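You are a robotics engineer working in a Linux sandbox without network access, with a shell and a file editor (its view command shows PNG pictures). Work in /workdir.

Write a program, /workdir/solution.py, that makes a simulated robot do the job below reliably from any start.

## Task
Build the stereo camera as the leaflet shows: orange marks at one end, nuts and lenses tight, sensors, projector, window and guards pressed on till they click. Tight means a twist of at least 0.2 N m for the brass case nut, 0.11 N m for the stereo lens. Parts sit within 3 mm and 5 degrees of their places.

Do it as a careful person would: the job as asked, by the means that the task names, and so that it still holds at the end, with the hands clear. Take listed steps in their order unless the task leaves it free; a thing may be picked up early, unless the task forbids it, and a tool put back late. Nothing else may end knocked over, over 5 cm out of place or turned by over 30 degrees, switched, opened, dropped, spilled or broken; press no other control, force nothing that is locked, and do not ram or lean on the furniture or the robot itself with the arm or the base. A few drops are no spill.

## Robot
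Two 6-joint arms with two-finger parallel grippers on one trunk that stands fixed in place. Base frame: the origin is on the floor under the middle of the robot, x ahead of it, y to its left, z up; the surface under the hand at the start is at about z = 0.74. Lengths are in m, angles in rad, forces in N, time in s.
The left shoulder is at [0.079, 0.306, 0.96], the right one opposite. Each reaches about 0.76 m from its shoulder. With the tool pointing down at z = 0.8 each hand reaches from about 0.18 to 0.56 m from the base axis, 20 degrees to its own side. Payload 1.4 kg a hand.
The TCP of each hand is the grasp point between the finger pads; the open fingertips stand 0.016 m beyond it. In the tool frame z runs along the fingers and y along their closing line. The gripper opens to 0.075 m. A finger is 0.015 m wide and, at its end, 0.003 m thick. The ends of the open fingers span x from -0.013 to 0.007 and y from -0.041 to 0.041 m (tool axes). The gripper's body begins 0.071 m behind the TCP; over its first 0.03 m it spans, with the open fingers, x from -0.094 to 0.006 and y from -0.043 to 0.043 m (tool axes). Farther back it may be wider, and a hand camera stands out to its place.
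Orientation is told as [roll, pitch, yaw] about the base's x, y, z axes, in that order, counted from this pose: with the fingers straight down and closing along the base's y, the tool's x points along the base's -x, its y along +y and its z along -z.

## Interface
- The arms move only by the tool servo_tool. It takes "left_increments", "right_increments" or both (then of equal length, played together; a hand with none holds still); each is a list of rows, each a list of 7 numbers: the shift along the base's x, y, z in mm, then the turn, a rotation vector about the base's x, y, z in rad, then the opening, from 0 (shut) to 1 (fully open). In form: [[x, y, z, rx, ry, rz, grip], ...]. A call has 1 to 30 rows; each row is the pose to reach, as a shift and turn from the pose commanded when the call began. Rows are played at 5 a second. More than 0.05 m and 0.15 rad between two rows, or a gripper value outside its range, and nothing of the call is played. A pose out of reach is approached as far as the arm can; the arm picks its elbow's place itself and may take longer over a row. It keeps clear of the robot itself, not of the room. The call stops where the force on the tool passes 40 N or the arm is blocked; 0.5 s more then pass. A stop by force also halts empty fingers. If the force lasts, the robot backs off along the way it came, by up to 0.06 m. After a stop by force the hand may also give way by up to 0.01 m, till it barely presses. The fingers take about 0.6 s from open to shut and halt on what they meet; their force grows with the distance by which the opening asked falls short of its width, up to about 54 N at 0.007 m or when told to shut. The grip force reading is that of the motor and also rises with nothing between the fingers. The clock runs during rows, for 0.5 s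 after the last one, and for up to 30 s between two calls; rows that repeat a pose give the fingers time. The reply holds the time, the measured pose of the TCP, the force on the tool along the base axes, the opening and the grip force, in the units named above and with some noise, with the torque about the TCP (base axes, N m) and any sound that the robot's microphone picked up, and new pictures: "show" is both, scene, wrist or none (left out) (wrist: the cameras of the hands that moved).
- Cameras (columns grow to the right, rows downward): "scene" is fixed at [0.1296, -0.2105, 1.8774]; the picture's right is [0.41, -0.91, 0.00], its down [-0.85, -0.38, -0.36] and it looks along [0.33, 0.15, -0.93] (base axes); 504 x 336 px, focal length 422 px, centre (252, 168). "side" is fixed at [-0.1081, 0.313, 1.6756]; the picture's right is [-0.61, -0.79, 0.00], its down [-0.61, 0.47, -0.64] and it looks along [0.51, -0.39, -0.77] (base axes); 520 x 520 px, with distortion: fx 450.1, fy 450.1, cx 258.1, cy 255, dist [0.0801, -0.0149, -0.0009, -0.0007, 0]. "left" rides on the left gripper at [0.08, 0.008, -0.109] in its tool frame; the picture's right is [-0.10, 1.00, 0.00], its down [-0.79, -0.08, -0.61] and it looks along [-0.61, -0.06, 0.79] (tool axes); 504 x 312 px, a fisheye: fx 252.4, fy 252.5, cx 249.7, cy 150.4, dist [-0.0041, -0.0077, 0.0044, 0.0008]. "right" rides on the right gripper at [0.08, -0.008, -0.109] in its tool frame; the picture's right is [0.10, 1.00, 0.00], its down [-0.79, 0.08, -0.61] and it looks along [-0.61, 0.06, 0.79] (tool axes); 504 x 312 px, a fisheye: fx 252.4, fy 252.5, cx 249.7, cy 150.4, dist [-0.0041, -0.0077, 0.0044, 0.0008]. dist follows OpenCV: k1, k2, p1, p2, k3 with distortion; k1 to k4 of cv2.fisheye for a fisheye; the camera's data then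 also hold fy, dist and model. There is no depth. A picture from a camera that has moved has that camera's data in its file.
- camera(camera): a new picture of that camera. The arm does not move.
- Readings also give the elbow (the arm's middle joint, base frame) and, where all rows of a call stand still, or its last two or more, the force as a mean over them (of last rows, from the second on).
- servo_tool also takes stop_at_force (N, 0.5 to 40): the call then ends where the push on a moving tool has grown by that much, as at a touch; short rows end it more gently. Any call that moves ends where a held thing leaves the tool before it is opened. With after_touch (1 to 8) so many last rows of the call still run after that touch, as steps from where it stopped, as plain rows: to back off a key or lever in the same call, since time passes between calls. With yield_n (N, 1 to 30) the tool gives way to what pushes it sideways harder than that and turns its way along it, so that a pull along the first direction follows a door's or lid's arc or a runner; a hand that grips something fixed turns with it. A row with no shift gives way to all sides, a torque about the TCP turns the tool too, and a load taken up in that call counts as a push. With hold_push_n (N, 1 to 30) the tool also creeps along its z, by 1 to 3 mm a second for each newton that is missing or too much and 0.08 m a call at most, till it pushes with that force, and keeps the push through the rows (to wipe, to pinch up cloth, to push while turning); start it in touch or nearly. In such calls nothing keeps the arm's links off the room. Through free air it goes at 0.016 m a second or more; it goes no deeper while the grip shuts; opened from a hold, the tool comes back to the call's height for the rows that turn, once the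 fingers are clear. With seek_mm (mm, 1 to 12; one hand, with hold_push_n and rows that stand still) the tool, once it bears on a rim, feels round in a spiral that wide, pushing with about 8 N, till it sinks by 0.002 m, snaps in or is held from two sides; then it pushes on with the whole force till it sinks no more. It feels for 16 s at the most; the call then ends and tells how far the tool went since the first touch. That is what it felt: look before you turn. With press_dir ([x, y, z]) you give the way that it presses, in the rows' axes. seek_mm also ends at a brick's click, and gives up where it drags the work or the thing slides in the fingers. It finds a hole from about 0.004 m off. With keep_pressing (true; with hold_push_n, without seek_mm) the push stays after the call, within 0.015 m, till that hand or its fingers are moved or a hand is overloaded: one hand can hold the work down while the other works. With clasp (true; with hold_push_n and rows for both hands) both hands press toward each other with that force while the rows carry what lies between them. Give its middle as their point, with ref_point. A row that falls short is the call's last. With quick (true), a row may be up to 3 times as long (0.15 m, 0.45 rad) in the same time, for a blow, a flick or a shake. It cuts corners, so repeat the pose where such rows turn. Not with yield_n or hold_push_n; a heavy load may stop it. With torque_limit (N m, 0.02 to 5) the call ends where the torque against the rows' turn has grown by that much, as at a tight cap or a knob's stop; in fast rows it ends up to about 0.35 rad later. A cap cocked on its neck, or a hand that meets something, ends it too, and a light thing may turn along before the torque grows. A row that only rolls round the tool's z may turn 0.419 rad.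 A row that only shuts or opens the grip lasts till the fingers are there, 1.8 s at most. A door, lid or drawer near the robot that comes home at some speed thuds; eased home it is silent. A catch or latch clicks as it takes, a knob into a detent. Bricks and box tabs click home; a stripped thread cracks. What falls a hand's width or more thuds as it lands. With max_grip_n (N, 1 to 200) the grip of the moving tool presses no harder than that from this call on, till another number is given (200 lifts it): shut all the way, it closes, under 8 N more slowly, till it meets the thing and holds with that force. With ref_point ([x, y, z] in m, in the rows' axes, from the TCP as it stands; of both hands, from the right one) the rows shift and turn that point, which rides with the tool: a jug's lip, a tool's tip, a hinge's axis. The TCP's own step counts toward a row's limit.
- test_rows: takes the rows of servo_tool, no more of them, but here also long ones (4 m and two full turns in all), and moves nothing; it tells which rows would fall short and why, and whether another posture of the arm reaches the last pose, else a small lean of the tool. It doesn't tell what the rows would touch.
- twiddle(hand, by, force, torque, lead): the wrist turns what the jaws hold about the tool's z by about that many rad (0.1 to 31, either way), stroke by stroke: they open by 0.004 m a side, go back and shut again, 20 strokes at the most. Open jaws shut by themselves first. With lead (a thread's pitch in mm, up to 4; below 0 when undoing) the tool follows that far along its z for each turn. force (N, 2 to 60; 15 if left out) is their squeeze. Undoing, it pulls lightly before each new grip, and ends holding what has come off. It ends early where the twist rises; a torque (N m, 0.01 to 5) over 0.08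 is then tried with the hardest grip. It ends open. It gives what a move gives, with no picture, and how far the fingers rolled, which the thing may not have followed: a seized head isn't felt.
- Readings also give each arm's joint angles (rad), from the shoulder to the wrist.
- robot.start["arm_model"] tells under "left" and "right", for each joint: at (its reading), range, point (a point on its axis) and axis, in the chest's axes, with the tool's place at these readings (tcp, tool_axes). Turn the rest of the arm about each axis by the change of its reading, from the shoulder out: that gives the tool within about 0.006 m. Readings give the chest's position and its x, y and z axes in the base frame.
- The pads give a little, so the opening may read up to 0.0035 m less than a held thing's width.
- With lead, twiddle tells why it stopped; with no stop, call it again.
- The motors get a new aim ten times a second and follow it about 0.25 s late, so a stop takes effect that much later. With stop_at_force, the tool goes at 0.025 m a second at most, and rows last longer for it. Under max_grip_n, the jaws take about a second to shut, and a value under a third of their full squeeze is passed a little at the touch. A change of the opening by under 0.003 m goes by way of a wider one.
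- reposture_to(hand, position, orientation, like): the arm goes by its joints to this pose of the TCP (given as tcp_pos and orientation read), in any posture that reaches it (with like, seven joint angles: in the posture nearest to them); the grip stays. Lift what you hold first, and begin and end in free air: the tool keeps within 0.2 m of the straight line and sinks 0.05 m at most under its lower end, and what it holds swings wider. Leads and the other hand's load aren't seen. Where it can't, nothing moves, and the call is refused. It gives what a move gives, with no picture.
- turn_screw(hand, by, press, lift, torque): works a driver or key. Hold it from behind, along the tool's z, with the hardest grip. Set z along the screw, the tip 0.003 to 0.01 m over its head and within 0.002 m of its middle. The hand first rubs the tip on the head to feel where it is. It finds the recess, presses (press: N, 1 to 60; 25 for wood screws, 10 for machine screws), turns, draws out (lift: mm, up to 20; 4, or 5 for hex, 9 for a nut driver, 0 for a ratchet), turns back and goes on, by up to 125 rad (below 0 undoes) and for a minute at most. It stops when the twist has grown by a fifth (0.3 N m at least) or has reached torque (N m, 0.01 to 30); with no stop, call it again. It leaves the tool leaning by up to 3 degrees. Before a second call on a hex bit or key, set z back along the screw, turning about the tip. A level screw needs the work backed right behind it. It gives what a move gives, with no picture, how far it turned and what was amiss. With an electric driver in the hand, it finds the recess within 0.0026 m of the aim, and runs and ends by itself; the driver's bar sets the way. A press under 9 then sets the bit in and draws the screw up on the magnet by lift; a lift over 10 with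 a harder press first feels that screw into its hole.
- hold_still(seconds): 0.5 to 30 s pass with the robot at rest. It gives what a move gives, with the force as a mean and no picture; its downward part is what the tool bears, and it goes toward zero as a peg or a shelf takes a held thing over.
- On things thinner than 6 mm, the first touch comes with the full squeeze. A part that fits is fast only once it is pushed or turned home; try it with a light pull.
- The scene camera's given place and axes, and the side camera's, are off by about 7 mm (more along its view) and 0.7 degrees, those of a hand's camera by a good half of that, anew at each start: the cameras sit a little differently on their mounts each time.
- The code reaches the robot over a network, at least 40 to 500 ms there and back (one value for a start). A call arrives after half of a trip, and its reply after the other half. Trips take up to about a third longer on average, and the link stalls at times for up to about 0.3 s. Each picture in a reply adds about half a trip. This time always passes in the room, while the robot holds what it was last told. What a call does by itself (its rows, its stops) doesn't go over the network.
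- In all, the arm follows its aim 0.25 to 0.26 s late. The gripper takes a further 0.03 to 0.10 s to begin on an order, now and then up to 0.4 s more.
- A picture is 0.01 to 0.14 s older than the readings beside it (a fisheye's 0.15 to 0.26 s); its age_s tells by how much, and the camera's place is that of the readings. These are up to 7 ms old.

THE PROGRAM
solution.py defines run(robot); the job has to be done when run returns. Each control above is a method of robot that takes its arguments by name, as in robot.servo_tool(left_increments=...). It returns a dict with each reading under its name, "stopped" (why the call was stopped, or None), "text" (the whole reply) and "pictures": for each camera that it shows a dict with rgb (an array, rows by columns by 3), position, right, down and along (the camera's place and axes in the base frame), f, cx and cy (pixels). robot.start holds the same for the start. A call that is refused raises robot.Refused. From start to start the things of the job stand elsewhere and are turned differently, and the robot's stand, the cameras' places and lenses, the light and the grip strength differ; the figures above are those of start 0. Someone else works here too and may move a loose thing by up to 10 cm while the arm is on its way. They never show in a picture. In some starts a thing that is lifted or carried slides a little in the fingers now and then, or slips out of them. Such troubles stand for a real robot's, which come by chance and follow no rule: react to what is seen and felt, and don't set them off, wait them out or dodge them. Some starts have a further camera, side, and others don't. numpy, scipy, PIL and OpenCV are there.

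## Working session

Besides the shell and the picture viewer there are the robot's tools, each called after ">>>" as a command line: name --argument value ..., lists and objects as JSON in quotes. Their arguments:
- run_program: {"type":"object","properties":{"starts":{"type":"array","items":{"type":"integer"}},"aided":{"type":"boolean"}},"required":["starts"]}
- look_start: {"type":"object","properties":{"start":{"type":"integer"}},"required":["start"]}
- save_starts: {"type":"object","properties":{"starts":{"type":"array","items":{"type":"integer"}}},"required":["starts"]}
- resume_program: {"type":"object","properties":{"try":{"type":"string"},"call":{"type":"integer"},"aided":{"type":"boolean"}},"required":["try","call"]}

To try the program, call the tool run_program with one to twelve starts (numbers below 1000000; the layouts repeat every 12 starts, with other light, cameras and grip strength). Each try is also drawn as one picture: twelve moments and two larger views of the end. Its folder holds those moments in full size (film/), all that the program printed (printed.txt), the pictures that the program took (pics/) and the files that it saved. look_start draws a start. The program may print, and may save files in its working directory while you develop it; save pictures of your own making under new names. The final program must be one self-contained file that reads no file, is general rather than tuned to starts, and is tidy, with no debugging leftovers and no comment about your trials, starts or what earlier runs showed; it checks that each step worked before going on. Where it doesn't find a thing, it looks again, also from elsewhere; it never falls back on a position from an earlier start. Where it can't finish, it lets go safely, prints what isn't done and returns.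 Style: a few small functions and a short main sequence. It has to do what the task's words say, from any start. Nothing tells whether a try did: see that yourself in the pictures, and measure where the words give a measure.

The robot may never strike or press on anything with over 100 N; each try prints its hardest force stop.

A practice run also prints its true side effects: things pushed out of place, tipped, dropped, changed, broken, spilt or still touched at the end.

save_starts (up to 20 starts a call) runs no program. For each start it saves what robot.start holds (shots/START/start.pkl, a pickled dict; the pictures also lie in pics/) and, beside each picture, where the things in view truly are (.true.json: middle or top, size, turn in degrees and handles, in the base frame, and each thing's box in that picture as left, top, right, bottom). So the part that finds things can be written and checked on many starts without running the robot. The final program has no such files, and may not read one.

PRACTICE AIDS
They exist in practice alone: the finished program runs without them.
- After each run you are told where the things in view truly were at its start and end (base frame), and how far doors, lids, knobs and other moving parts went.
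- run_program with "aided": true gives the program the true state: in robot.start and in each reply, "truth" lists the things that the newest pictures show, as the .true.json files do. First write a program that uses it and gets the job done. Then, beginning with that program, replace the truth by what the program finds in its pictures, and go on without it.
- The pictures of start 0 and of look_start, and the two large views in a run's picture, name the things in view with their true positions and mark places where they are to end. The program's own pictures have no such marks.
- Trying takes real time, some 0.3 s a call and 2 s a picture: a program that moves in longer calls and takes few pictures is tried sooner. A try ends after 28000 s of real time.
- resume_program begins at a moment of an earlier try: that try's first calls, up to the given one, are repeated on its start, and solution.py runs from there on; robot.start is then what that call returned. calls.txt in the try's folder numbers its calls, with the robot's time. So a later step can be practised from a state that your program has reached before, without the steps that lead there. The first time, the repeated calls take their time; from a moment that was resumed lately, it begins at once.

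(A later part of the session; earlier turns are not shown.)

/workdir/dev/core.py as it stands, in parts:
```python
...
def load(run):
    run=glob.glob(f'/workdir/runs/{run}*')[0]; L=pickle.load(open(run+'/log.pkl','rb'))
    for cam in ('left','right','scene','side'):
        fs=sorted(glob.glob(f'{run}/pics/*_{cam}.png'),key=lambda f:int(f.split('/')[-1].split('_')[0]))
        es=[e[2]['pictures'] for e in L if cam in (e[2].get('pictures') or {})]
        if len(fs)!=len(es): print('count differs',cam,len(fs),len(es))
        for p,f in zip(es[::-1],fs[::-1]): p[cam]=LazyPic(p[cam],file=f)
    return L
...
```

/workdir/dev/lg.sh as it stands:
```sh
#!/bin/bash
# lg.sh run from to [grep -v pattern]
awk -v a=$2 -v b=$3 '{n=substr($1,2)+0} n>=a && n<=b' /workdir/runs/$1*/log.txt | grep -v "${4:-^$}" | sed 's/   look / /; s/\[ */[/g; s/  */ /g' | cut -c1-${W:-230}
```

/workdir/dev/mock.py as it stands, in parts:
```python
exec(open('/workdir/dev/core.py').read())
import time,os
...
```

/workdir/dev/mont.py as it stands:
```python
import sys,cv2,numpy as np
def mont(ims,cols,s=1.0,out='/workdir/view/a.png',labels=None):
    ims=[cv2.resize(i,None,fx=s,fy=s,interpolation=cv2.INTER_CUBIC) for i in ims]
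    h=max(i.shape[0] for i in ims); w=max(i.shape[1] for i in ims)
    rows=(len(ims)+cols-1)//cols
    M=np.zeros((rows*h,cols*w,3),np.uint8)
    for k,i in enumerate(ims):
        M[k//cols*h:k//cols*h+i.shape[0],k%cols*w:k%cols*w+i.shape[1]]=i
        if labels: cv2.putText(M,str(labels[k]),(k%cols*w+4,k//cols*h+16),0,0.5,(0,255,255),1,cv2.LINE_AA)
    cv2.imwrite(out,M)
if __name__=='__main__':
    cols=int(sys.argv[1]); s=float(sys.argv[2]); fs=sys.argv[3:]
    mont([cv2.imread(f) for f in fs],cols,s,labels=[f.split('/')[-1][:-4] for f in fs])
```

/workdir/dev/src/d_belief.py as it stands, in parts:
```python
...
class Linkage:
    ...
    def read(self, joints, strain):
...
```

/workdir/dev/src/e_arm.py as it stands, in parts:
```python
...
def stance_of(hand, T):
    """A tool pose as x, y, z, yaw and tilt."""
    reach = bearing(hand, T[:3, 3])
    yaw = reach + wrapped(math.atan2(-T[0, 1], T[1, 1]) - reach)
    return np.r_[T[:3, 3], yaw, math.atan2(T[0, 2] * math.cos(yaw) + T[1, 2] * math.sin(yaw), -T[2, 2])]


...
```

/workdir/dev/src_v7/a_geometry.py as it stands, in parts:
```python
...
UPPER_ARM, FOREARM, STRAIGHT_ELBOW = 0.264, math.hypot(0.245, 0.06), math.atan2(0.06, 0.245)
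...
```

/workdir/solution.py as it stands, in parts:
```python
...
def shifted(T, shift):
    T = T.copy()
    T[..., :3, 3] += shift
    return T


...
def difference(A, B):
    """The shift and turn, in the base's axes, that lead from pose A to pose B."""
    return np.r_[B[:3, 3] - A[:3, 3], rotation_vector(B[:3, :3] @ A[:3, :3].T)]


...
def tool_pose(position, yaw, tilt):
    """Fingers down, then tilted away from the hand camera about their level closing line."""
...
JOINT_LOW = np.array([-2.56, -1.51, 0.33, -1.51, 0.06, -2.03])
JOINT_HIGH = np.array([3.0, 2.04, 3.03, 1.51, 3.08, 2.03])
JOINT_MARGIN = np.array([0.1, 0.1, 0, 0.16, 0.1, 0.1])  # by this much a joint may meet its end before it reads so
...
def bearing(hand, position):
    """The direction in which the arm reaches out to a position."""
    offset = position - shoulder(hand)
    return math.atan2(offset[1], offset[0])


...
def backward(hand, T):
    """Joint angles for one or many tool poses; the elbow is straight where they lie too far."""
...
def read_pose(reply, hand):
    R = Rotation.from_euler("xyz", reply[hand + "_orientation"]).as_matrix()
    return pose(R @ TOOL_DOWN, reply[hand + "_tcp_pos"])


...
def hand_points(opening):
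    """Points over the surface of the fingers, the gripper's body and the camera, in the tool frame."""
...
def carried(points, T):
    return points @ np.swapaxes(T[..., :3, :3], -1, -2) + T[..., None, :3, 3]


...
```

```bash
cd /workdir; cat /tmp/m3.txt | cut -c1-700 | sed 's/np.float64//g; s/np.int64//g'; grep -n "INSPECT\|!!\|<#" runs/029_start132/log.txt | cut -c1-220 | tail -42
```

```text
100 15 <156 src0.9 v0.13> boa:l0.9>(0.44,0.23,15) <156 src1.0 v0.86> boa:l1.0>(0.44,0.15,-90) boa:l0.9 sen:l0.8 sen:l0.8 pro:l1.0>(0.35,0.35,0) pro:l0.8{ [-96.  29.] [-4. 29.]} spa:l0.9 spa:r0.9>(0.35,-0.00,0) spa:r0.9 <1042 src1.0 v0.84> she:r1.0>(0.40,0.13,60) she:l0.8 nut:l0.9>(0.35,0.30,0) nut:l0.8[l165] <1148 src1.0 v0.95> nut:l1.0>(0.35,0.29,60/) nut:l1.0>(0.40,0.30,0) nut:l0.8[r150] len:r0.5>(0.35,-0.25,0) len:r0.9[l150] len:r1.0>(0.38,-0.21,30/) <1048 src1.0 v0.95> len:r0.9>(0.35,-0.17,90/) len:l0.9>(0.35,0.10,0) len:r0.9[r140] win:l0.8 gua:r0.9>(0.36,-0.22,120/) gua:r0.9>(0.35,-0.20,0) gua:l0.9 gua:r1.0>(0.32,-0.21,150/) <1073 src1.0 v0.96> gua:r1.0>(0.37,-0.21,150/) gua:r0.9>(0.35,
    clock 1549 calls 662 pics 334 cpu 35 clip ((0.0), 'guard', ['travel', 'park', 'run']) worst ((0.0016), 'projector', ['set_opening', 'place_part', 'persist'], 'board', (0.05), (0), 3, array([ 0.52,  0.03,  0.78, -0.07,  0.51]), array([ 0.52,  0.03,  0.78, -0.07,  0.51]), (0.0311))
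101 15 <254 src1.0 v0.86> boa:l0.9>(0.48,0.47,-165) boa:l0.9 sen:l0.8 sen:l0.9>(0.39,0.20,-30/) <935 src1.0 v0.96> sen:l1.0>(0.35,0.11,-90/) sen:r1.0>(0.35,-0.40,0) sen:r0.8 <960 src1.0 v0.96> pro:l1.0>(0.35,0.11,-90/) pro:r0.9>(0.35,-0.10,0) pro:l0.8{ [-96.  29.] [-4. 29.]} spa:l0.8>(0.45,-0.00,0) spa:l0.9 <1007 src1.0 v0.96> spa:l1.0>(0.35,0.11,-90/) spa:r0.9>(0.35,-0.10,0) spa:r0.9 <650 src0.7 v0.69> she:r0.7>(0.56,-0.29,105) she:r0.8 nut:l0.9>(0.50,0.25,0) nut:l0.8[l165] nut:l1.0>(0.31,0.40,150/) <1102 src1.0 v0.96> nut:l1.0>(0.41,0.40,-150/) nut:l1.0>(0.35,0.35,0) nut:l0.8[r150] len:r0.9[l150] len:r0.9>(0.36,-0.32,120/) len:r0.9>(0.35,-0.30,0) len:r0.9[r140] win:r0.9>(0.40,-0.15,0) win:
    clock 1699 calls 714 pics 362 cpu 39 clip ((0.0), 'guard', ['travel', 'park', 'run']) worst ((0.0016), 'projector', ['set_opening', 'place_part', 'persist'], 'board', (0.05), (0), 3, array([ 0.52,  0.03,  0.78, -0.07,  0.51]), array([ 0.52,  0.03,  0.78, -0.07,  0.51]), (0.0311))
102 15 boa:l0.9 sen:l0.8 sen:l0.8>(0.45,0.36,-60/) <843 src0.9 v0.93> sen:l0.9>(0.40,0.39,90/) sen:l1.0>(0.40,0.40,0) sen:l0.7 pro:l0.6{ [-96.  36.] [-4. 36.]} spa:l0.9 <924 src1.0 v0.97> spa:l1.0>(0.46,0.20,180/) spa:l1.0>(0.35,0.25,0) spa:r0.8 <1176 src0.7 v0.70> she:r0.7>(0.56,-0.34,105) she:r0.8 nut:l0.8[l150] <1099 src1.0 v0.95> nut:l1.0>(0.35,0.29,60/) nut:l1.0>(0.40,0.30,0) nut:l0.8[r165] len:r0.6>(0.35,-0.35,0) len:r0.9[l140] len:r1.0>(0.38,-0.40,0/) <1009 src1.0 v0.93> len:r0.9>(0.35,-0.38,-90/) len:r1.0>(0.35,-0.40,0) len:r0.9[r150] win:r0.8 gua:r0.8>(0.45,-0.25,0) gua:r0.9 gua:r1.0>(0.32,-0.39,-150/) <1073 src1.0 v0.96> gua:r1.0>(0.42,-0.41,150/) gua:r1.0>(0.35,-0.40,0) gua:r0.9
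    clock 1487 calls 642 pics 327 cpu 39 clip ((0.0), 'guard', ['travel', 'park', 'run']) worst ((0.0015), 'projector', ['set_opening', 'place_part', 'persist'], 'board', (0.05), (0), 3, array([ 0.52, -0.02,  0.78, -0.07,  0.63]), array([ 0.52, -0.02,  0.78, -0.07,  0.63]), (0.0311))
103 15 <180 src0.1 v0.08> boa:l0.1 sen:l0.8 sen:l0.5>(0.45,0.19,60/) <957 src1.0 v0.93> sen:l0.9>(0.40,0.21,-90/) sen:r0.9>(0.40,-0.40,0) sen:r0.8 <962 src0.9 v0.93> pro:l0.9>(0.40,0.21,-90/) pro:r1.0>(0.40,-0.35,0) <487 src1.0 v0.28> pro:r0.2{ [ 4. 43.] [81. 43.]} spa:l0.9 spa:r0.9 <776 src0.6 v0.39> she:r0.6>(0.47,-0.03,-90) she:l0.4 nut:l0.8[l140] nut:l0.9>(0.40,0.30,0) nut:l0.8[r120] len:l0.9[l120] len:r0.9>(0.41,-0.17,120/) len:l0.9>(0.40,0.15,0) len:r0.9[r110] win:r0.9>(0.39,-0.05,30/) <1171 src1.0 v0.95> win:r1.0>(0.40,-0.11,90/) win:l0.9>(0.40,0.10,0) win:l0.8 gua:r0.8 gua:r0.9
    clock 1430 calls 595 pics 297 cpu 38 clip ((0.0), 'guard', ['travel', 'park', 'run']) worst ((0.0003), 'sensor', ['glide', 'set_down', 'fetch'], 'spacer', (0.05), (1), 5, array([ 0.44,  0.19,  0.77, -2.09, -0.72]), array([ 0.44,  0.19,  0.76, -2.09, -0.72]), 0.027)
104 15 <334 src1.0 v0.85> boa:l0.9>(0.41,0.18,-15) boa:r0.8 sen:r0.8 sen:r0.8 pro:l0.5{ [-96.  43.] [-4. 43.]} spa:l0.9 <1003 src-1.8 v-1.82> TROUBLE the spacer is out of reachTraceback (most recent call last):
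  File "/workdir/dev/mock.py", line 69, in <module>
    print(n,len(R.layout),end='');run(R);print('\n    clock',round(R.clock),'calls',R.calls,'pics',R.pics,'cpu',round(time.time()-t0),'clip',R.clip,'worst',R.worst)
                                  ~~~^^^
  File "/workdir/dev/src/h_job.py", line 397, in run
    fit(cell, steps[0])
    ~~~^^^^^^^^^^^^^^^^
  File "/workdir/dev/src/h_job.py", line 387, in fit
    thing = persist(cell, step.kind, place_part, seat)
  File "/workdir/dev/src/h_job.py", line 375, in persist
    return action(cell, *arguments)
  File "/workdir/dev/src/h_job.py", line 347, in place_part
    arm = fetch(cell, seat)
  File "/workdir/dev/src/h_job.py", line 128, in fetch
    cell.find(kind)
    ~~~~~~~~~^^^^^^
  File "/workdir/dev/src/g_cell.py", line 202, in find
    self.survey(found, search)
    ~~~~~~~~~~~^^^^^^^^^^^^^^^
  File "/workdir/dev/src/g_cell.py", line 142, in survey
    self.view_from(arm, mirrored(arm, view), scan)
    ~~~~~~~~~~~~~~^^^^^^^^^^^^^^^^^^^^^^^^^^^^^^^^
  File "/workdir/dev/src/g_cell.py", line 149, in view_from
    return scan(arm)
  File "/workdir/dev/src/g_cell.py", line 186, in search
    view = TableView(self.picture)
  File "/workdir/dev/src/e_find.py", line 39, in __init__
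    self.picture, self.camera, self.valid = picture, picture.camera.pose, picture.hidden == 0
                                                     ^^^^^^^^^^^^^^
AttributeError: 'NoneType' object has no attribute 'camera'
51:#43 187s INSPECT [0.398, -0.122, 0.748] window 0 q0.86 ('projector window', 0) 
67:#62 244s INSPECT [0.342, -0.09, 0.754] window 90 q0.86 ('projector window', 90)  off0
86:#82 311s INSPECT [0.392, -0.084, 0.748] window 180 q0.93 ('projector window', 180)  off0
104:#102 374s INSPECT [0.307, -0.034, 0.754] window 90 q0.89 ('projector window', 90)  off1
110:#107 402s INSPECT [0.33, 0.198, 0.748] projector 0 q0.94 ('pattern projector', 0) 
126:#131 472s INSPECT [0.297, -0.039, 0.748] window 0 q0.86 ('projector window', 0)  off0
132:#134 492s INSPECT [0.546, 0.092, 0.748] sensor 0 q0.87 ('image sensor', 0) 
148:#154 546s INSPECT [0.448, 0.253, 0.754] window 90 q0.54 None  off15
155:#161 565s <#161 the fingers didn't close on the sensor>
160:#166 588s INSPECT [0.335, -0.149, 0.751] spacer 0 q0.73 ('white spacer', 0) 
177:#187 651s INSPECT [0.402, 0.163, 0.75] spacer 0 q0.76 ('white spacer', 0) 
185:#194 692s INSPECT [0.402, 0.163, 0.75] spacer 0 q0.77 ('white spacer', 0) 
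193:#202 736s INSPECT [0.59, 0.114, 0.75] spacer 0 q0.34 None 
199:#206 759s INSPECT [0.331, 0.2, 0.75] projector 0 q0.94 ('pattern projector', 0) 
216:#224 812s INSPECT [0.337, 0.154, 0.754] projector 90 q0.88 ('pattern projector', 90)  off0
236:#250 909s INSPECT [0.294, 0.155, 0.75] projector 180 q0.90 ('pattern projector', 180)  off0
252:#269 964s INSPECT [0.339, 0.156, 0.754] projector 90 q0.87 ('pattern projector', 90)  off1
268:#294 1048s INSPECT [0.351, 0.157, 0.75] projector 0 q0.94 ('pattern projector', 0)  off0
274:#299 1074s INSPECT [0.46, -0.439, 0.764] guard 0 q0.79 ('lens guard', 0) 
290:#318 1134s INSPECT [0.393, -0.442, 0.761] guard 90 q0.62 ('lens guard', 90)  off0
292:#318 1134s <#318 no way>
297:#323 1160s INSPECT [0.452, 0.318, 0.747] nut 0 q0.73 ('brass case nut', 0) 
313:#343 1216s INSPECT [0.391, 0.357, 0.752] nut 90 q0.82 ('brass case nut', 90)  off1
315:#343 1216s <#343 no way>
320:#348 1241s INSPECT [0.365, -0.31, 0.76] lens 0 q0.91 ('stereo lens', 0) 
336:#367 1303s INSPECT [0.343, -0.243, 0.755] lens 90 q0.86 ('stereo lens', 90)  off0
353:#386 1362s INSPECT [0.34, -0.404, 0.76] lens 0 q0.90 None 
360:#391 1388s INSPECT [0.281, -0.043, 0.755] window 0 q0.75 None 
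367:#397 1424s INSPECT [0.451, 0.221, 0.755] sensor 180 q0.93 None 
372:#402 1445s INSPECT [0.199, 0.146, 0.755] lens 90 q0.55 None 
375:#405 1465s    !! None left hand out of reach, approached as far as the arm can: row 22 (row 22: the arm would meet the robot's body; short by 0.016 m and 0.105 rad)
376:#408 1471s    !! None left hand out of reach, approached as far as the arm can: row 4 (row 4: the arm would meet the robot's body; short by 0.004 m and 0.017 rad)
377:#411 1480s    !! None left hand out of reach, approached as far as the arm can: row 21 (row 21: the arm would meet the robot's body; short by 0.006 m and 0.035 rad)
378:#411 1480s <#411 the left arm doesn't get where it should>
```

```bash
cd /workdir; cat dev/insp.py dev/show.py dev/rows.py; grep -h "INSPECT\|!!\|<#" runs/029_start133/log.txt | cut -c1-200 | sed -n '12,60p'
```

```text
# inspections of the experiment runs, rebuilt offline
import sys; sys.path.insert(0,'/workdir/dev')
from core import *
import io
class Cam:
    def __init__(s,T,local): s.pose=T; s.local=local
def cases(pattern):
    for run in sorted(glob.glob(f'/workdir/runs/{pattern}')):
        run=run.split('/')[-1]
        with contextlib.redirect_stdout(io.StringIO()): L=load(run)
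        mounts={}
        for i,(n,k,o,notes) in enumerate(L):
            if 'inspect' not in notes: continue
            I=notes['inspect']; views=[]
            for j in I['at']:
                nj=L[j][3]; h=nj['hand']; pic=Picture(L[j][2]['pictures'][h],Cam(nj['camera'],inverse(nj['pose'])@nj['camera'])); pic.hide_fingers(L[j][2][h+'_gripper_width'])
                v=TableView(pic)
                for kind,T,parent in nj['things']:
                    if parent or kind in LONG_KINDS or math.dist(MODELS[kind].middle_at(T)[:2],I['spot'][:2])>0.018: v.leave_out(MODELS[kind],T)
                views.append(v)
            c=[t for j in I['at'] for t in L[j][2].get('truth',[]) if t['name'].split()[-1] in MODELS and t['size'][0]<0.1 and math.dist(t['centre'][:2],I['spot'][:2])<0.032]
            t=min(c,key=lambda t:math.dist(t['centre'][:2],I['spot'][:2])) if c else None
            yield run[-3:]+f'#{i}',I,views,t
def crop(view,spot,r=0.035,size=150):
    q=apply(inverse(view.camera),spot); u=view.picture.project(q); h=int(252*r/np.linalg.norm(q))
    return cv2.resize(cv2.getRectSubPix(view.picture.rgb[...,::-1].copy(),(2*h,2*h),tuple(map(float,u))),(size,size),interpolation=cv2.INTER_CUBIC)
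if __name__=='__main__':
    ims=[]; seen=collections.Counter()
    for name,I,views,t in cases(sys.argv[1]):
        key=(t['name'].split()[-1],round(t['tilt']/90)) if t else ('none',0)
        if key[0] not in sys.argv[2].split(','): continue
        seen[key]+=1
        if seen[key]>int(sys.argv[3]): continue
        im=np.hstack([crop(v,I['spot']) for v in views]); cv2.putText(im,f'{name} {key}',(2,12),0,.45,(255,0,255),1); ims.append((key,im))
    ims=[im for _,im in sorted(ims,key=lambda x:x[0])]
    while len(ims)%4: ims.append(ims[0]*0)
    cv2.imwrite('/workdir/view/a.png',np.vstack([np.hstack(ims[i:i+4]) for i in range(0,len(ims),4)])); print(seen)
import sys; sys.path.insert(0,'/workdir/dev')
from core import *
def show(run, idx, s=2):
    L=load(run); ims=[]
    for i in idx:
        n,k,o,notes=L[i]; h=notes.get('hand') or next(iter(o['pictures']))
        im=cv2.resize(o['pictures'][h]['rgb'][...,::-1].copy(),None,fx=s,fy=s,interpolation=cv2.INTER_CUBIC)
        for m in notes.get('matches',[]):
            for u,g in zip(m['pixels'],m['agrees']): cv2.circle(im,tuple(((u+.5)*s*16-8).round().astype(int)),12,((0,255,0) if m['ok'] else (255,255,0)) if g else (0,0,255),-1,cv2.LINE_AA,4)
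        cv2.putText(im,f'{run[-2:]} #{i}',(5,20),0,.6,(0,255,255),2); ims.append(im)
    return ims
if __name__=='__main__':
    ims=[]
    for a in sys.argv[1:]:
        r,ii=a.split(':'); ims+=show(r,[int(i) for i in ii.split(',')])
    while len(ims)%2 and len(ims)>1: ims.append(np.zeros_like(ims[0]))
    cv2.imwrite('/workdir/view/a.png',np.vstack([np.hstack(ims[i:i+2]) for i in range(0,len(ims),2)]))
import sys; sys.path.insert(0,'/workdir/dev')
from core import *
import io
with contextlib.redirect_stdout(io.StringIO()): L=load(sys.argv[1])
C=commands(L)
for i in map(int,sys.argv[2:]):
    h,Ts,R=C[i]; print(i,h,L[i][2]['text'].split('\n')[0][:200])
    for T in Ts[::2]: print('   ',backward(h,T),stance_of(h,T))
    print('  read',np.delete(L[i][2][h+'_joint angles'],2),stance_of(h,R))
#150 550s INSPECT [0.337, -0.093, 0.75] spacer 0 q0.70 ('white spacer', 0)  off0
#155 577s INSPECT [0.388, 0.233, 0.748] sensor 0 q0.88 ('image sensor', 0) 
#173 630s INSPECT [0.339, 0.304, 0.754] sensor 90 q0.92 ('image sensor', 90)  off0
#192 684s INSPECT [0.392, 0.424, 0.748] sensor 0 q0.87 ('image sensor', 0) 
#198 723s INSPECT [0.249, 0.135, 0.748] lens 90 q0.56 None 
#201 739s INSPECT [0.248, 0.162, 0.748] lens 90 q0.57 None 
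#208 776s INSPECT [0.247, 0.265, 0.748] lens 90 q0.60 None 
#212 796s INSPECT [0.245, 0.366, 0.748] lens 90 q0.57 None 
#217 821s INSPECT [0.245, -0.069, 0.754] sensor 90 q0.58 None 
#224 839s <#224 the fingers didn't close on the sensor>
#229 865s INSPECT [0.344, -0.376, 0.76] lens 0 q0.90 ('stereo lens', 0) 
#248 929s INSPECT [0.334, -0.344, 0.755] lens 90 q0.87 ('stereo lens', 90)  off1
#266 983s INSPECT [0.379, -0.2, 0.76] lens 0 q0.78 ('stereo lens', 0) 
#273 1025s INSPECT [0.251, 0.137, 0.755] lens 90 q0.56 None 
#282 1054s <#282 the fingers didn't close on the lens>
#287 1078s INSPECT [0.456, -0.345, 0.764] guard 0 q0.77 ('lens guard', 0) 
#289 1090s    !! stopped in row 3 (right hand): the arm was blocked; the commanded pose is now the measured one the right forearm leant on something, up to 13 N | stopped in row 3 (right hand): the ar
#291 1092s    !! None the right forearm leant on something, up to 6 N
#292 1093s    !! None the right forearm leant on something, up to 14 N
#293 1094s    !! stopped in row 3 (right hand): the arm was blocked; the commanded pose is now the measured one the right forearm leant on something, up to 16 N | stopped in row 3 (right hand): the ar
#294 1096s    !! None the right forearm leant on something, up to 11 N
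#295 1097s    !! None the right forearm leant on something, up to 7 N
#296 1098s    !! None the right forearm leant on something, up to 13 N
#296 1098s <#296 the fingers don't get round the guard>
#297 1100s    !! None the right forearm leant on something, up to 13 N
#298 1102s    !! None the right forearm leant on something, up to 11 N
#299 1104s    !! stopped in row 4 (right hand): the arm was blocked (forearm on something outside); the commanded pose is now the measured one the right forearm leant on something, up to 20 N | stoppe
#301 1108s    !! None the right forearm leant on something, up to 5 N
#306 1130s INSPECT [0.504, 0.477, 0.75] projector 0 q0.93 ('pattern projector', 0) 
#325 1192s INSPECT [0.531, 0.504, 0.754] projector 90 q0.88 ('pattern projector', 90)  off1
#325 1192s <#325 no way>
#330 1218s INSPECT [0.365, -0.124, 0.748] window 180 q0.76 ('projector window', 0) 
#351 1286s INSPECT [0.332, -0.043, 0.754] window 90 q0.90 ('projector window', 90)  off2
#374 1364s INSPECT [0.387, -0.088, 0.748] window 180 q0.93 ('projector window', 180)  off0
#393 1417s INSPECT [0.291, -0.248, 0.754] window 90 q0.87 ('projector window', 90)  off0
#398 1432s    !! None right hand out of reach, approached as far as the arm can: row 2 (row 2: the arm would meet the robot's body; short by 0.006 m and 0.0 rad)
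#399 1433s    !! None right hand out of reach, approached as far as the arm can: row 1 (row 1: the arm would meet the robot's body; short by 0.007 m and 0.0 rad)
#400 1434s    !! None right hand out of reach, approached as far as the arm can: row 1 (row 1: the arm would meet the robot's body; short by 0.005 m and 0.0 rad)
#401 1434s    !! None right hand out of reach, approached as far as the arm can: row 1 (row 1: the arm would meet the robot's body; short by 0.006 m and 0.0 rad)
#401 1434s <#401 the fingers don't get round the window>
```

```bash
cd /workdir; W=190 dev/lg.sh 029_start133 287 292; python dev/rows.py 029_start133 288 289 398 | cut -c1-200; W=300 dev/lg.sh 029_start139 150 157;  python dev/rows.py 029_start139 154 | cut -c1-200
```

```text
#287 1078s scan_long r(0.419 -0.342 0.810 y-7 t12) lag[-1.8 -0.2 -3.3] F[0.2 0.5 0.7] Mz0.04 w75.2 pla95/249 she86/57 gua92/252 gua86/230 len98/134 win86/60
#287 1078s forget guard B[430.0 -60.4 0.2 y84.5 t0.0]T[430 -60 0 y3 t0] inspect
#287 1078s INSPECT [0.456, -0.345, 0.764] guard 0 q0.77 ('lens guard', 0) 
#287 1078s inspect r(0.419 -0.342 0.810 y-7 t12) lag[-1.8 -0.2 -3.3] F[0.2 0.5 0.7] Mz0.04 w75.2 pla95/249 she86/57 gua92/252 gua86/230 len98/134 win86/60 she86/57 gua84/226 len98/134
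#287 1078s PICK guard B[430.0 -60.1 0.1 y90.4 t0.0]T[430 -60 0 y3 t0] right merit 0.59 grip x0
#288 1088s scan_long r(0.459 -0.342 0.830 y-87 t-41) lag[-1.4 -5.6 0.8] F[3.6 0. 0. ] Mz0.02 w57.9 guard B[430.0 -60.5 0.1 y92.5 t0.0]T[430 -60 0 y3 t0] she96/583 gua!55/28 gua84/140 len!89/
#289 1090s !! stopped in row 3 (right hand): the arm was blocked; the commanded pose is now the measured one the right forearm leant on something, up to 13 N | stopped in row 3 (right hand):
#289 1090s straddle r(0.458 -0.342 0.826 y-87 t-41) lag[0. 0. 0.] F[2.6 -1.7 -0.5] Mz0.02 w57.9 guard B[430.0 -60.6 0.1 y92.6 t0.0]T[430 -60 0 y3 t0] she96/583 gua83/137
#291 1092s !! None the right forearm leant on something, up to 6 N
#292 1093s !! None the right forearm leant on something, up to 14 N
288 right clock: 1087.6
    [-0.14  0.49  1.9   0.51  1.52 -0.09] [ 0.43 -0.35  0.81 -0.04  0.24]
    [-0.14  0.52  1.83  0.6   1.54 -0.02] [ 0.43 -0.35  0.82 -0.11  0.2 ]
    [-0.16  0.61  1.67  0.76  1.54  0.12] [ 0.43 -0.35  0.82 -0.27  0.09]
    [-0.19  0.71  1.52  0.92  1.51  0.25] [ 0.44 -0.35  0.82 -0.44 -0.02]
    [-0.22  0.8   1.37  1.06  1.46  0.37] [ 0.44 -0.35  0.82 -0.6  -0.13]
    [-0.26  0.88  1.25  1.18  1.39  0.48] [ 0.44 -0.35  0.82 -0.77 -0.24]
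    [-0.31  0.95  1.17  1.26  1.3   0.58] [ 0.45 -0.35  0.83 -0.94 -0.35]
    [-0.36  0.99  1.13  1.31  1.2   0.67] [ 0.45 -0.35  0.83 -1.1  -0.46]
    [-0.4   1.01  1.14  1.32  1.09  0.76] [ 0.46 -0.36  0.83 -1.27 -0.57]
    [-0.45  1.    1.2   1.27  0.96  0.84] [ 0.46 -0.36  0.83 -1.44 -0.68]
    [-0.47  0.99  1.25  1.23  0.9   0.89] [ 0.46 -0.36  0.84 -1.52 -0.74]
    [-0.47  0.99  1.25  1.23  0.9   0.89] [ 0.46 -0.36  0.84 -1.52 -0.74]
  read [-0.46  0.99  1.25  1.23  0.9   0.89] [ 0.46 -0.35  0.83 -1.5  -0.73]
289 right clock: 1089.7
    [-0.47  0.99  1.25  1.23  0.9   0.89] [ 0.46 -0.36  0.84 -1.52 -0.74]
    [-0.47  1.05  1.22  1.24  0.91  0.85] [ 0.46 -0.36  0.82 -1.49 -0.74]
    [-0.47  1.05  1.22  1.24  0.91  0.85] [ 0.46 -0.36  0.82 -1.49 -0.74]
  read [-0.45  1.02  1.22  1.25  0.9   0.87] [ 0.46 -0.35  0.83 -1.49 -0.74]
398 right clock: 1431.9
    [0.3  0.03 2.61 0.21 1.81 0.72] [ 0.29 -0.24  0.8  -0.46  0.37]
    [0.3  0.12 2.63 0.11 1.81 0.73] [ 0.29 -0.24  0.78 -0.46  0.37]
    [0.3  0.17 2.63 0.06 1.81 0.73] [ 0.29 -0.24  0.77 -0.46  0.37]
  read [0.28 0.07 2.63 0.13 1.8  0.7 ] [ 0.29 -0.24  0.79 -0.46  0.38]
#154 538s !! stopped in row 3 (right hand): the force on the tool passed its limit at 40 N (the readings are from after the stop); the commanded pose is now the measured one stopped in row 3 (right hand): the force on the tool passed its limit at 40 N (the readings are from after the stop); the comm
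#154 538s straddle r(0.381 -0.104 0.767 y-89 t-43) lag[0. 0. 0.] F[0.4 0.4 0. ] Mz0.02 w43.5 window B[135.1 -178.1 14.1 y-152.6 t90.0]T[127 -178 -6 y91 t90] pla96/336 boa77/87 len82/45 win82/50 nut88/51
154 right clock: 538.1
    [0.16 0.72 2.18 0.08 0.87 1.82] [ 0.39 -0.11  0.77 -1.6  -0.72]
    [0.16 0.76 2.18 0.05 0.92 1.82] [ 0.39 -0.11  0.75 -1.61 -0.67]
    [0.15 0.8  2.17 0.01 0.96 1.82] [ 0.39 -0.12  0.73 -1.62 -0.62]
    [0.15 0.8  2.17 0.01 0.96 1.82] [ 0.39 -0.12  0.73 -1.62 -0.62]
  read [0.17 0.72 2.17 0.06 0.83 1.81] [ 0.39 -0.1   0.77 -1.58 -0.76]
```

```bash
cd /workdir; W=200 dev/lg.sh 029_start134 168 177;  W=200 dev/lg.sh 029_start134 262 273; W=200 dev/lg.sh 029_start132 402 406;  W=200 dev/lg.sh 029_start133 393 398
```

```text
#168 622s scan_long l(0.330 -0.028 0.810 y35 t11) lag[-1. 1.1 -2.9] F[-1.3 0. 0. ] Mz-0.09 w75.3 spacer B[-118.2 -77.3 0.2 y90.8 t0.0]T[-118 -77 0 y-138 t0] pla95/484 boa99/187 pro100/36 sen100/109 nu
#169 627s scan_long l(0.331 0.020 0.809 y-46 t12) lag[-0.1 0.8 -2. ] F[-0.3 0. 0. ] Mz0.03 w75.3 spacer B[-118.2 -77.3 0.2 y90.7 t0.0]T[-118 -77 0 y-138 t0] pla97/293 boa99/183 len84/73 sen98/96 sen97
#169 627s forget spacer B[-118.2 -77.3 0.2 y90.7 t0.0]T[-118 -77 0 y-138 t0] inspect
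#169 627s INSPECT [0.359, -0.006, 0.75] spacer 0 q0.69 ('white spacer', 0) off0
#169 627s inspect l(0.331 0.020 0.809 y-46 t12) lag[-0.1 0.8 -2. ] F[-0.3 0. 0. ] Mz0.03 w75.3 pla97/293 boa99/183 len84/73 sen98/96 sen97/109 nut96/46 spa88/50 spa94/83 pla97/291 boa99/182 sen98/96 s
#171 640s !! None right hand out of reach, approached as far as the arm can: row 25 (row 25: the arm would meet the robot's body; short by 0.006 m and 0.0 rad)
#174 646s !! None right hand out of reach, approached as far as the arm can: row 3 (row 3: the arm would meet the robot's body; short by 0.016 m and 0.0 rad)
#177 651s !! None right hand out of reach, approached as far as the arm can: row 3 (row 3: the arm would meet the robot's body; short by 0.017 m and 0.0 rad)
#177 651s <#177 the right arm doesn't get where it should>
#264 932s set_down l(0.223 0.239 0.809 y-30 t-38) lag[1.4 -0.9 0.4] F[0.8 -0.9 -0.9] Mz0.03 w44.5 projector B[-360.8 -214.8 14.6 y-155.0 t90.0]T[-365 -221 -3 y-30 t90] pro97/60
#267 944s !! None right hand out of reach, approached as far as the arm can: row 8 (row 8: the arm would meet the robot's body; short by 0.008 m and 0.0 rad)
#270 950s !! None right hand out of reach, approached as far as the arm can: row 3 (row 3: the arm would meet the robot's body; short by 0.004 m and 0.0 rad)
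#273 955s !! None right hand out of reach, approached as far as the arm can: row 3 (row 3: the arm would meet the robot's body; short by 0.013 m and 0.0 rad)
#273 955s <#273 the right arm doesn't get where it should>
#402 1445s scan_long r(0.232 0.131 0.801 y153 t28) lag[-2.3 -0.9 -4.8] F[0.3 -0.8 1.4] Mz-0.01 w75.1 
#402 1445s INSPECT [0.199, 0.146, 0.755] lens 90 q0.55 None 
#402 1445s inspect r(0.232 0.131 0.801 y153 t28) lag[-2.3 -0.9 -4.8] F[0.3 -0.8 1.4] Mz-0.01 w75.1 len!28/43 len!28/43
#402 1445s PICK lens B[-228.6 -262.9 15.3 y-130.2 t90.0] left merit 0.76 grip x0
#405 1465s !! None left hand out of reach, approached as far as the arm can: row 22 (row 22: the arm would meet the robot's body; short by 0.016 m and 0.105 rad)
#393 1417s scan_long r(0.267 -0.278 0.808 y47 t12) lag[-2.6 1.3 -1.5] F[-0.1 0.1 1.2] Mz0.04 w75.2 window B[335.0 -216.1 14.2 y-108.0 t90.0]T[331 -223 -3 y-31 t90] she81/103 gua90/247 len91/142 win88/
#393 1417s forget window B[335.0 -216.1 14.2 y-108.0 t90.0]T[331 -223 -3 y-31 t90] inspect
#393 1417s INSPECT [0.291, -0.248, 0.754] window 90 q0.87 ('projector window', 90) off0
#393 1417s inspect r(0.267 -0.278 0.808 y47 t12) lag[-2.6 1.3 -1.5] F[-0.1 0.1 1.2] Mz0.04 w75.2 she81/103 gua90/247 len91/142 win88/75 spa99/66 win87/73
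#393 1417s PICK window B[335.0 -216.0 14.2 y-107.9 t90.0]T[331 -223 -3 y-31 t90] right merit 0.98 grip x0
#394 1426s scan_long r(0.289 -0.247 0.820 y-30 t22) lag[-2.4 1.6 -0.2] F[1.4 0.1 -0.3] Mz0.02 w43.9 window B[335.1 -216.1 14.2 y-107.6 t90.0]T[331 -223 -3 y-31 t90] pla94/259 gua93/233 gua84/218 len89
#395 1429s straddle r(0.290 -0.246 0.799 y-30 t22) lag[-3.2 1.1 -2. ] F[0. -0.9 0.8] Mz0.01 w43.9 window B[335.1 -216.1 14.2 y-107.6 t90.0]T[331 -223 -3 y-31 t90] len90/130 win75/83 spa100/91
#398 1432s !! None right hand out of reach, approached as far as the arm can: row 2 (row 2: the arm would meet the robot's body; short by 0.006 m and 0.0 rad)
```

```bash
cd /workdir; cat > dev/probe.py <<'E'

def run(robot):
    import pickle
    rng = np.random.default_rng(0); out = []; T0 = read_pose(robot.start, 'left')
    while len(out) < 900:
        p = rng.uniform([0.18, -0.15, 0.755], [0.36, 0.55, 0.88])
        T = tool_pose(p, bearing('left', p) + rng.uniform(-1.9, 1.9), rng.uniform(-0.75, 0.9))
        j = backward('left', T)
        if (j < JOINT_LOW + JOINT_MARGIN).any() or (j > JOINT_HIGH - JOINT_MARGIN).any(): continue
        if not -0.01 < carried(hand_points(0.075), T)[:, 0].min() - 0.12 < 0.11: continue
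        rows = [[*(difference(T0, A) * [1000, 1000, 1000, 1, 1, 1]).tolist(), 1] for A in (shifted(T, [0.12, 0, 0.02]), T)]
        try: text = robot.test_rows(left_increments=rows)['text']
        except robot.Refused as e: text = 'REFUSED ' + str(e)
        out.append((T, text))
    pickle.dump(out, open('probe.pkl', 'wb'))
    print(*[t[:300] for _, t in out[:6]], sep='\n')
E
cat dev/src/[a-y]_*.py dev/probe.py > solution.py
```

```text
(no output)
```

>>> run_program --starts '[0]' --aided true

```text
start 0: the program ran to its end; ended at 118 s after 900 calls; force stops 0; side effects: none; picture: runs/030_start0/film.png
truly, at the start (base frame, m): main circuit board middle [0.634, 0.242, 0.749], turned -1.0 degrees; white spacer middle [0.34, -0.154, 0.75], turned 134.0 degrees; white spacer middle [0.417, 0.153, 0.75], turned -113.0 degrees; camera shell middle [0.618, -0.437, 0.759], turned 75.0 degrees; image sensor middle [0.411, 0.037, 0.748], turned 41.0 degrees; image sensor middle [0.554, 0.083, 0.748], turned -38.0 degrees; pattern projector middle [0.341, 0.195, 0.75], turned 105.0 degrees; projector window middle [0.402, -0.128, 0.748], turned 25.0 degrees; brass case nut middle [0.341, 0.033, 0.747], turned 69.0 degrees; stereo lens middle [0.367, -0.316, 0.76], turned -112.0 degrees; lens guard middle [0.475, -0.303, 0.764], turned 128.0 degrees; brass case nut middle [0.463, 0.311, 0.747], turned -45.0 degrees; stereo lens middle [0.341, -0.409, 0.76], turned -41.0 degrees; lens guard middle [0.461, -0.445, 0.764], turned 92.0 degrees
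truly, at the end (base frame, m): main circuit board middle [0.634, 0.242, 0.749], turned -1.0 degrees; white spacer middle [0.34, -0.154, 0.75], turned 134.0 degrees; white spacer middle [0.417, 0.153, 0.75], turned -113.0 degrees; camera shell middle [0.618, -0.437, 0.759], turned 75.0 degrees; image sensor middle [0.411, 0.037, 0.748], turned 41.0 degrees; image sensor middle [0.554, 0.083, 0.748], turned -38.0 degrees; pattern projector middle [0.341, 0.195, 0.75], turned 105.0 degrees; projector window middle [0.402, -0.128, 0.748], turned 25.0 degrees; brass case nut middle [0.341, 0.033, 0.747], turned 69.0 degrees; stereo lens middle [0.367, -0.316, 0.76], turned -112.0 degrees; lens guard middle [0.475, -0.303, 0.764], turned 128.0 degrees; brass case nut middle [0.463, 0.311, 0.747], turned -45.0 degrees; stereo lens middle [0.341, -0.409, 0.76], turned -41.0 degrees; lens guard middle [0.461, -0.445, 0.764], turned 92.0 degrees
every row is in reach
every row is in reach
every row is in reach
every row is in reach
every row is in reach
every row is in reach
```

```bash
cd /workdir; cat > dev/t58.py <<'E'
exec(open('/workdir/dev/core.py').read())
import re
D=pickle.load(open('runs/030_start0/probe.pkl','rb'))
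print(collections.Counter(re.sub(r'[\d.]+','N',t)[:110] for _,t in D).most_common(8))
T=np.array([d[0] for d in D]); bad=np.array(['body' in t for _,t in D]); ok=np.array(['every row' in t for _,t in D])
cam=carried(np.array([[0.09,0,-0.115],[-0.06,0,-0.12],[0,0,0]]),T)
im=np.full((700,1500,3),255,np.uint8)
for k,(a,b) in enumerate([(1,0),(2,0)]):
    for c,B,O in zip(cam[:,0],bad,ok):
        if not(B or O): continue
        u=int(200+c[1]*1300) if k==0 else int(1050+(c[2]-0.76)*1800); v=int(690-(c[0]-0.08)*2500)
        cv2.circle(im,(u,v),3,(0,0,255) if B else (0,160,0),-1)
for x in np.arange(0.1,0.35,0.05): cv2.putText(im,f'{x:.2f}',(0,int(690-(x-0.08)*2500)),0,.5,(0,0,0))
for y in np.arange(-0.1,0.61,0.1): cv2.putText(im,f'|{y:.1f}',(int(200+y*1300),695),0,.5,(0,0,0))
for z in np.arange(0.76,1.0,0.05): cv2.putText(im,f'|{z:.2f}',(int(1050+(z-0.76)*1800),695),0,.5,(0,0,0))
cv2.imwrite('view/a.png',im)
E
python dev/t58.py
```

```text
[('every row is in reach', 696), ("left hand would fall short: row N (row N: the arm would meet the robot's body; short by N m and N rad; no clea", 144), ('left hand would fall short: row N (row N: joint N at its end (N is at the shoulder); short by N m and N rad; a', 22), ('left hand would fall short: row N, N (row N: joint N at its end (N is at the shoulder); short by N m and N rad', 22), ("left hand would fall short: row N (row N: the arm can't take that pose from this posture; short by N m and N r", 7), ("left hand would fall short: row N, N (row N: the arm can't take that pose from this posture; short by N m and ", 6), ('left hand would fall short: row N (row N: joint N at its end (N is at the shoulder); short by N m and N rad; n', 2), ("left hand would fall short: row N (row N: the arm would meet the robot's body; short by N m and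 N rad; another", 1)]
```

View /workdir/view/a.png

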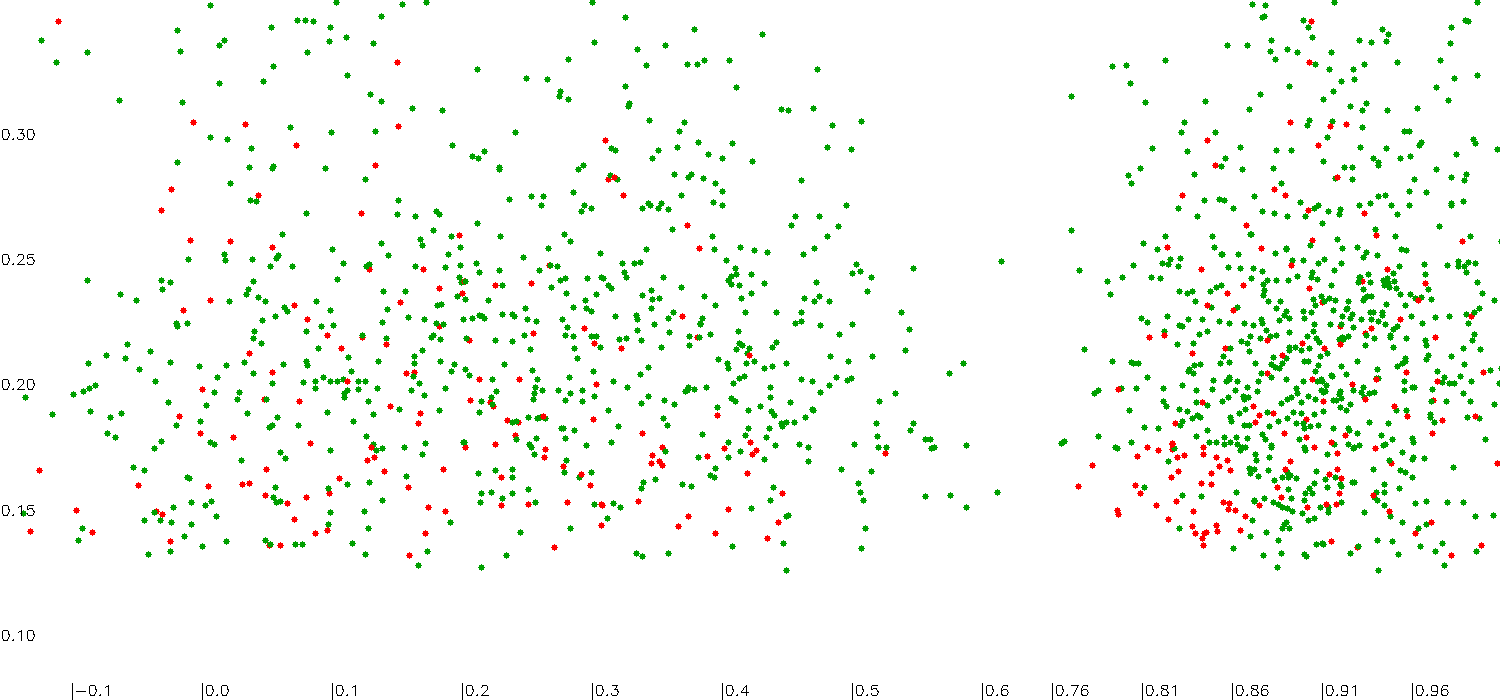

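```bash
cd /workdir; cat > dev/t59.py <<'E'
exec(open('/workdir/dev/core.py').read())
from scipy.optimize import differential_evolution
D=pickle.load(open('runs/030_start0/probe.pkl','rb'))
T=np.array([d[0] for d in D]); bad=np.array(['body' in t for _,t in D]); ok=np.array(['every row' in t for _,t in D])
T=T[bad|ok];bad=bad[bad|ok]
body=[[x,y,z] for x,z in ((0.01,-0.071),(-0.044,-0.071),(-0.07,-0.071),(-0.094,-0.071),(-0.094,-0.093),(-0.094,-0.115),(-0.094,-0.15),(-0.094,-0.21),(0.01,-0.21),(0.01,-0.14)) for y in np.linspace(-0.045,0.045,5)]
P=np.vstack([hand_points(0.075)[:-39:5],hand_points(0.075)[-12:],body]); W=carried(P,T)
j=backward('left',T);sw,lift,el=j[:,:3].T
out=0.02+UPPER_ARM*np.sin(lift)+FOREARM*np.sin(lift+el-STRAIGHT_ELBOW);wx=0.06+out*np.cos(sw);wz=0.96+UPPER_ARM*np.cos(lift)+FOREARM*np.cos(lift+el-STRAIGHT_ELBOW)
def dist(p):
    hx,hy,lo,hi,px,py,nw=p
    d=np.max([W[...,0]-hx,np.abs(W[...,1])-hy,lo-W[...,2],W[...,2]-hi],0).min(1)
    d2=np.max([W[...,0]-px,np.abs(W[...,1])-py],0).min(1)
    return np.min([d,d2,wx-nw],0)
def cost(p):
    d=dist(p);return (1/(1+np.exp(np.clip(np.where(bad,-d,d)/0.003,-30,30)))*np.where(bad,2,1)).sum()
r=differential_evolution(cost,[(0.1,0.22),(0.2,0.6),(0.6,0.9),(0.8,1.1),(0.0,0.2),(0.05,0.4),(0.1,0.25)],seed=0,maxiter=60,popsize=12)
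d=dist(r.x);np.set_printoptions(precision=3);print(r.x,r.fun,(bad&(d>0)).sum(),(~bad&(d<0)).sum(),bad.sum())
for i in np.where(bad&(d>0.005))[0]: print(round(d[i],3),stance_of('left',T[i]),j[i],round(wx[i],3),W[i][W[i,:,0].argmin()])
E
timeout 500 python dev/t59.py
```

```text
[0.166 0.406 0.767 0.859 0.049 0.294 0.119] 76.7716042018638 11 35 145
0.01 [ 0.225  0.391  0.85   1.819 -0.525] [-0.997  0.277  2.292  0.947  1.195  0.75 ] 0.209 [0.135 0.561 0.984]
0.014 [ 0.25  -0.126  0.797 -2.97   0.076] [ 1.216  0.884  1.279  0.992  1.496 -1.754] 0.22 [ 0.156 -0.097  0.875]
0.014 [ 0.207  0.475  0.787 -1.025 -0.23 ] [-0.512  0.196  2.571  0.383  1.801 -1.536] 0.249 [0.148 0.529 0.929]
0.009 [ 0.234  0.26   0.786 -1.84   0.302] [ 0.187 -0.012  2.687  0.492  1.27  -1.657] 0.238 [0.172 0.205 0.882]
0.005 [ 0.261  0.266  0.786 -2.005 -0.255] [ 0.591  0.164  2.636  0.382  1.823 -1.408] 0.227 [0.159 0.154 0.965]
```

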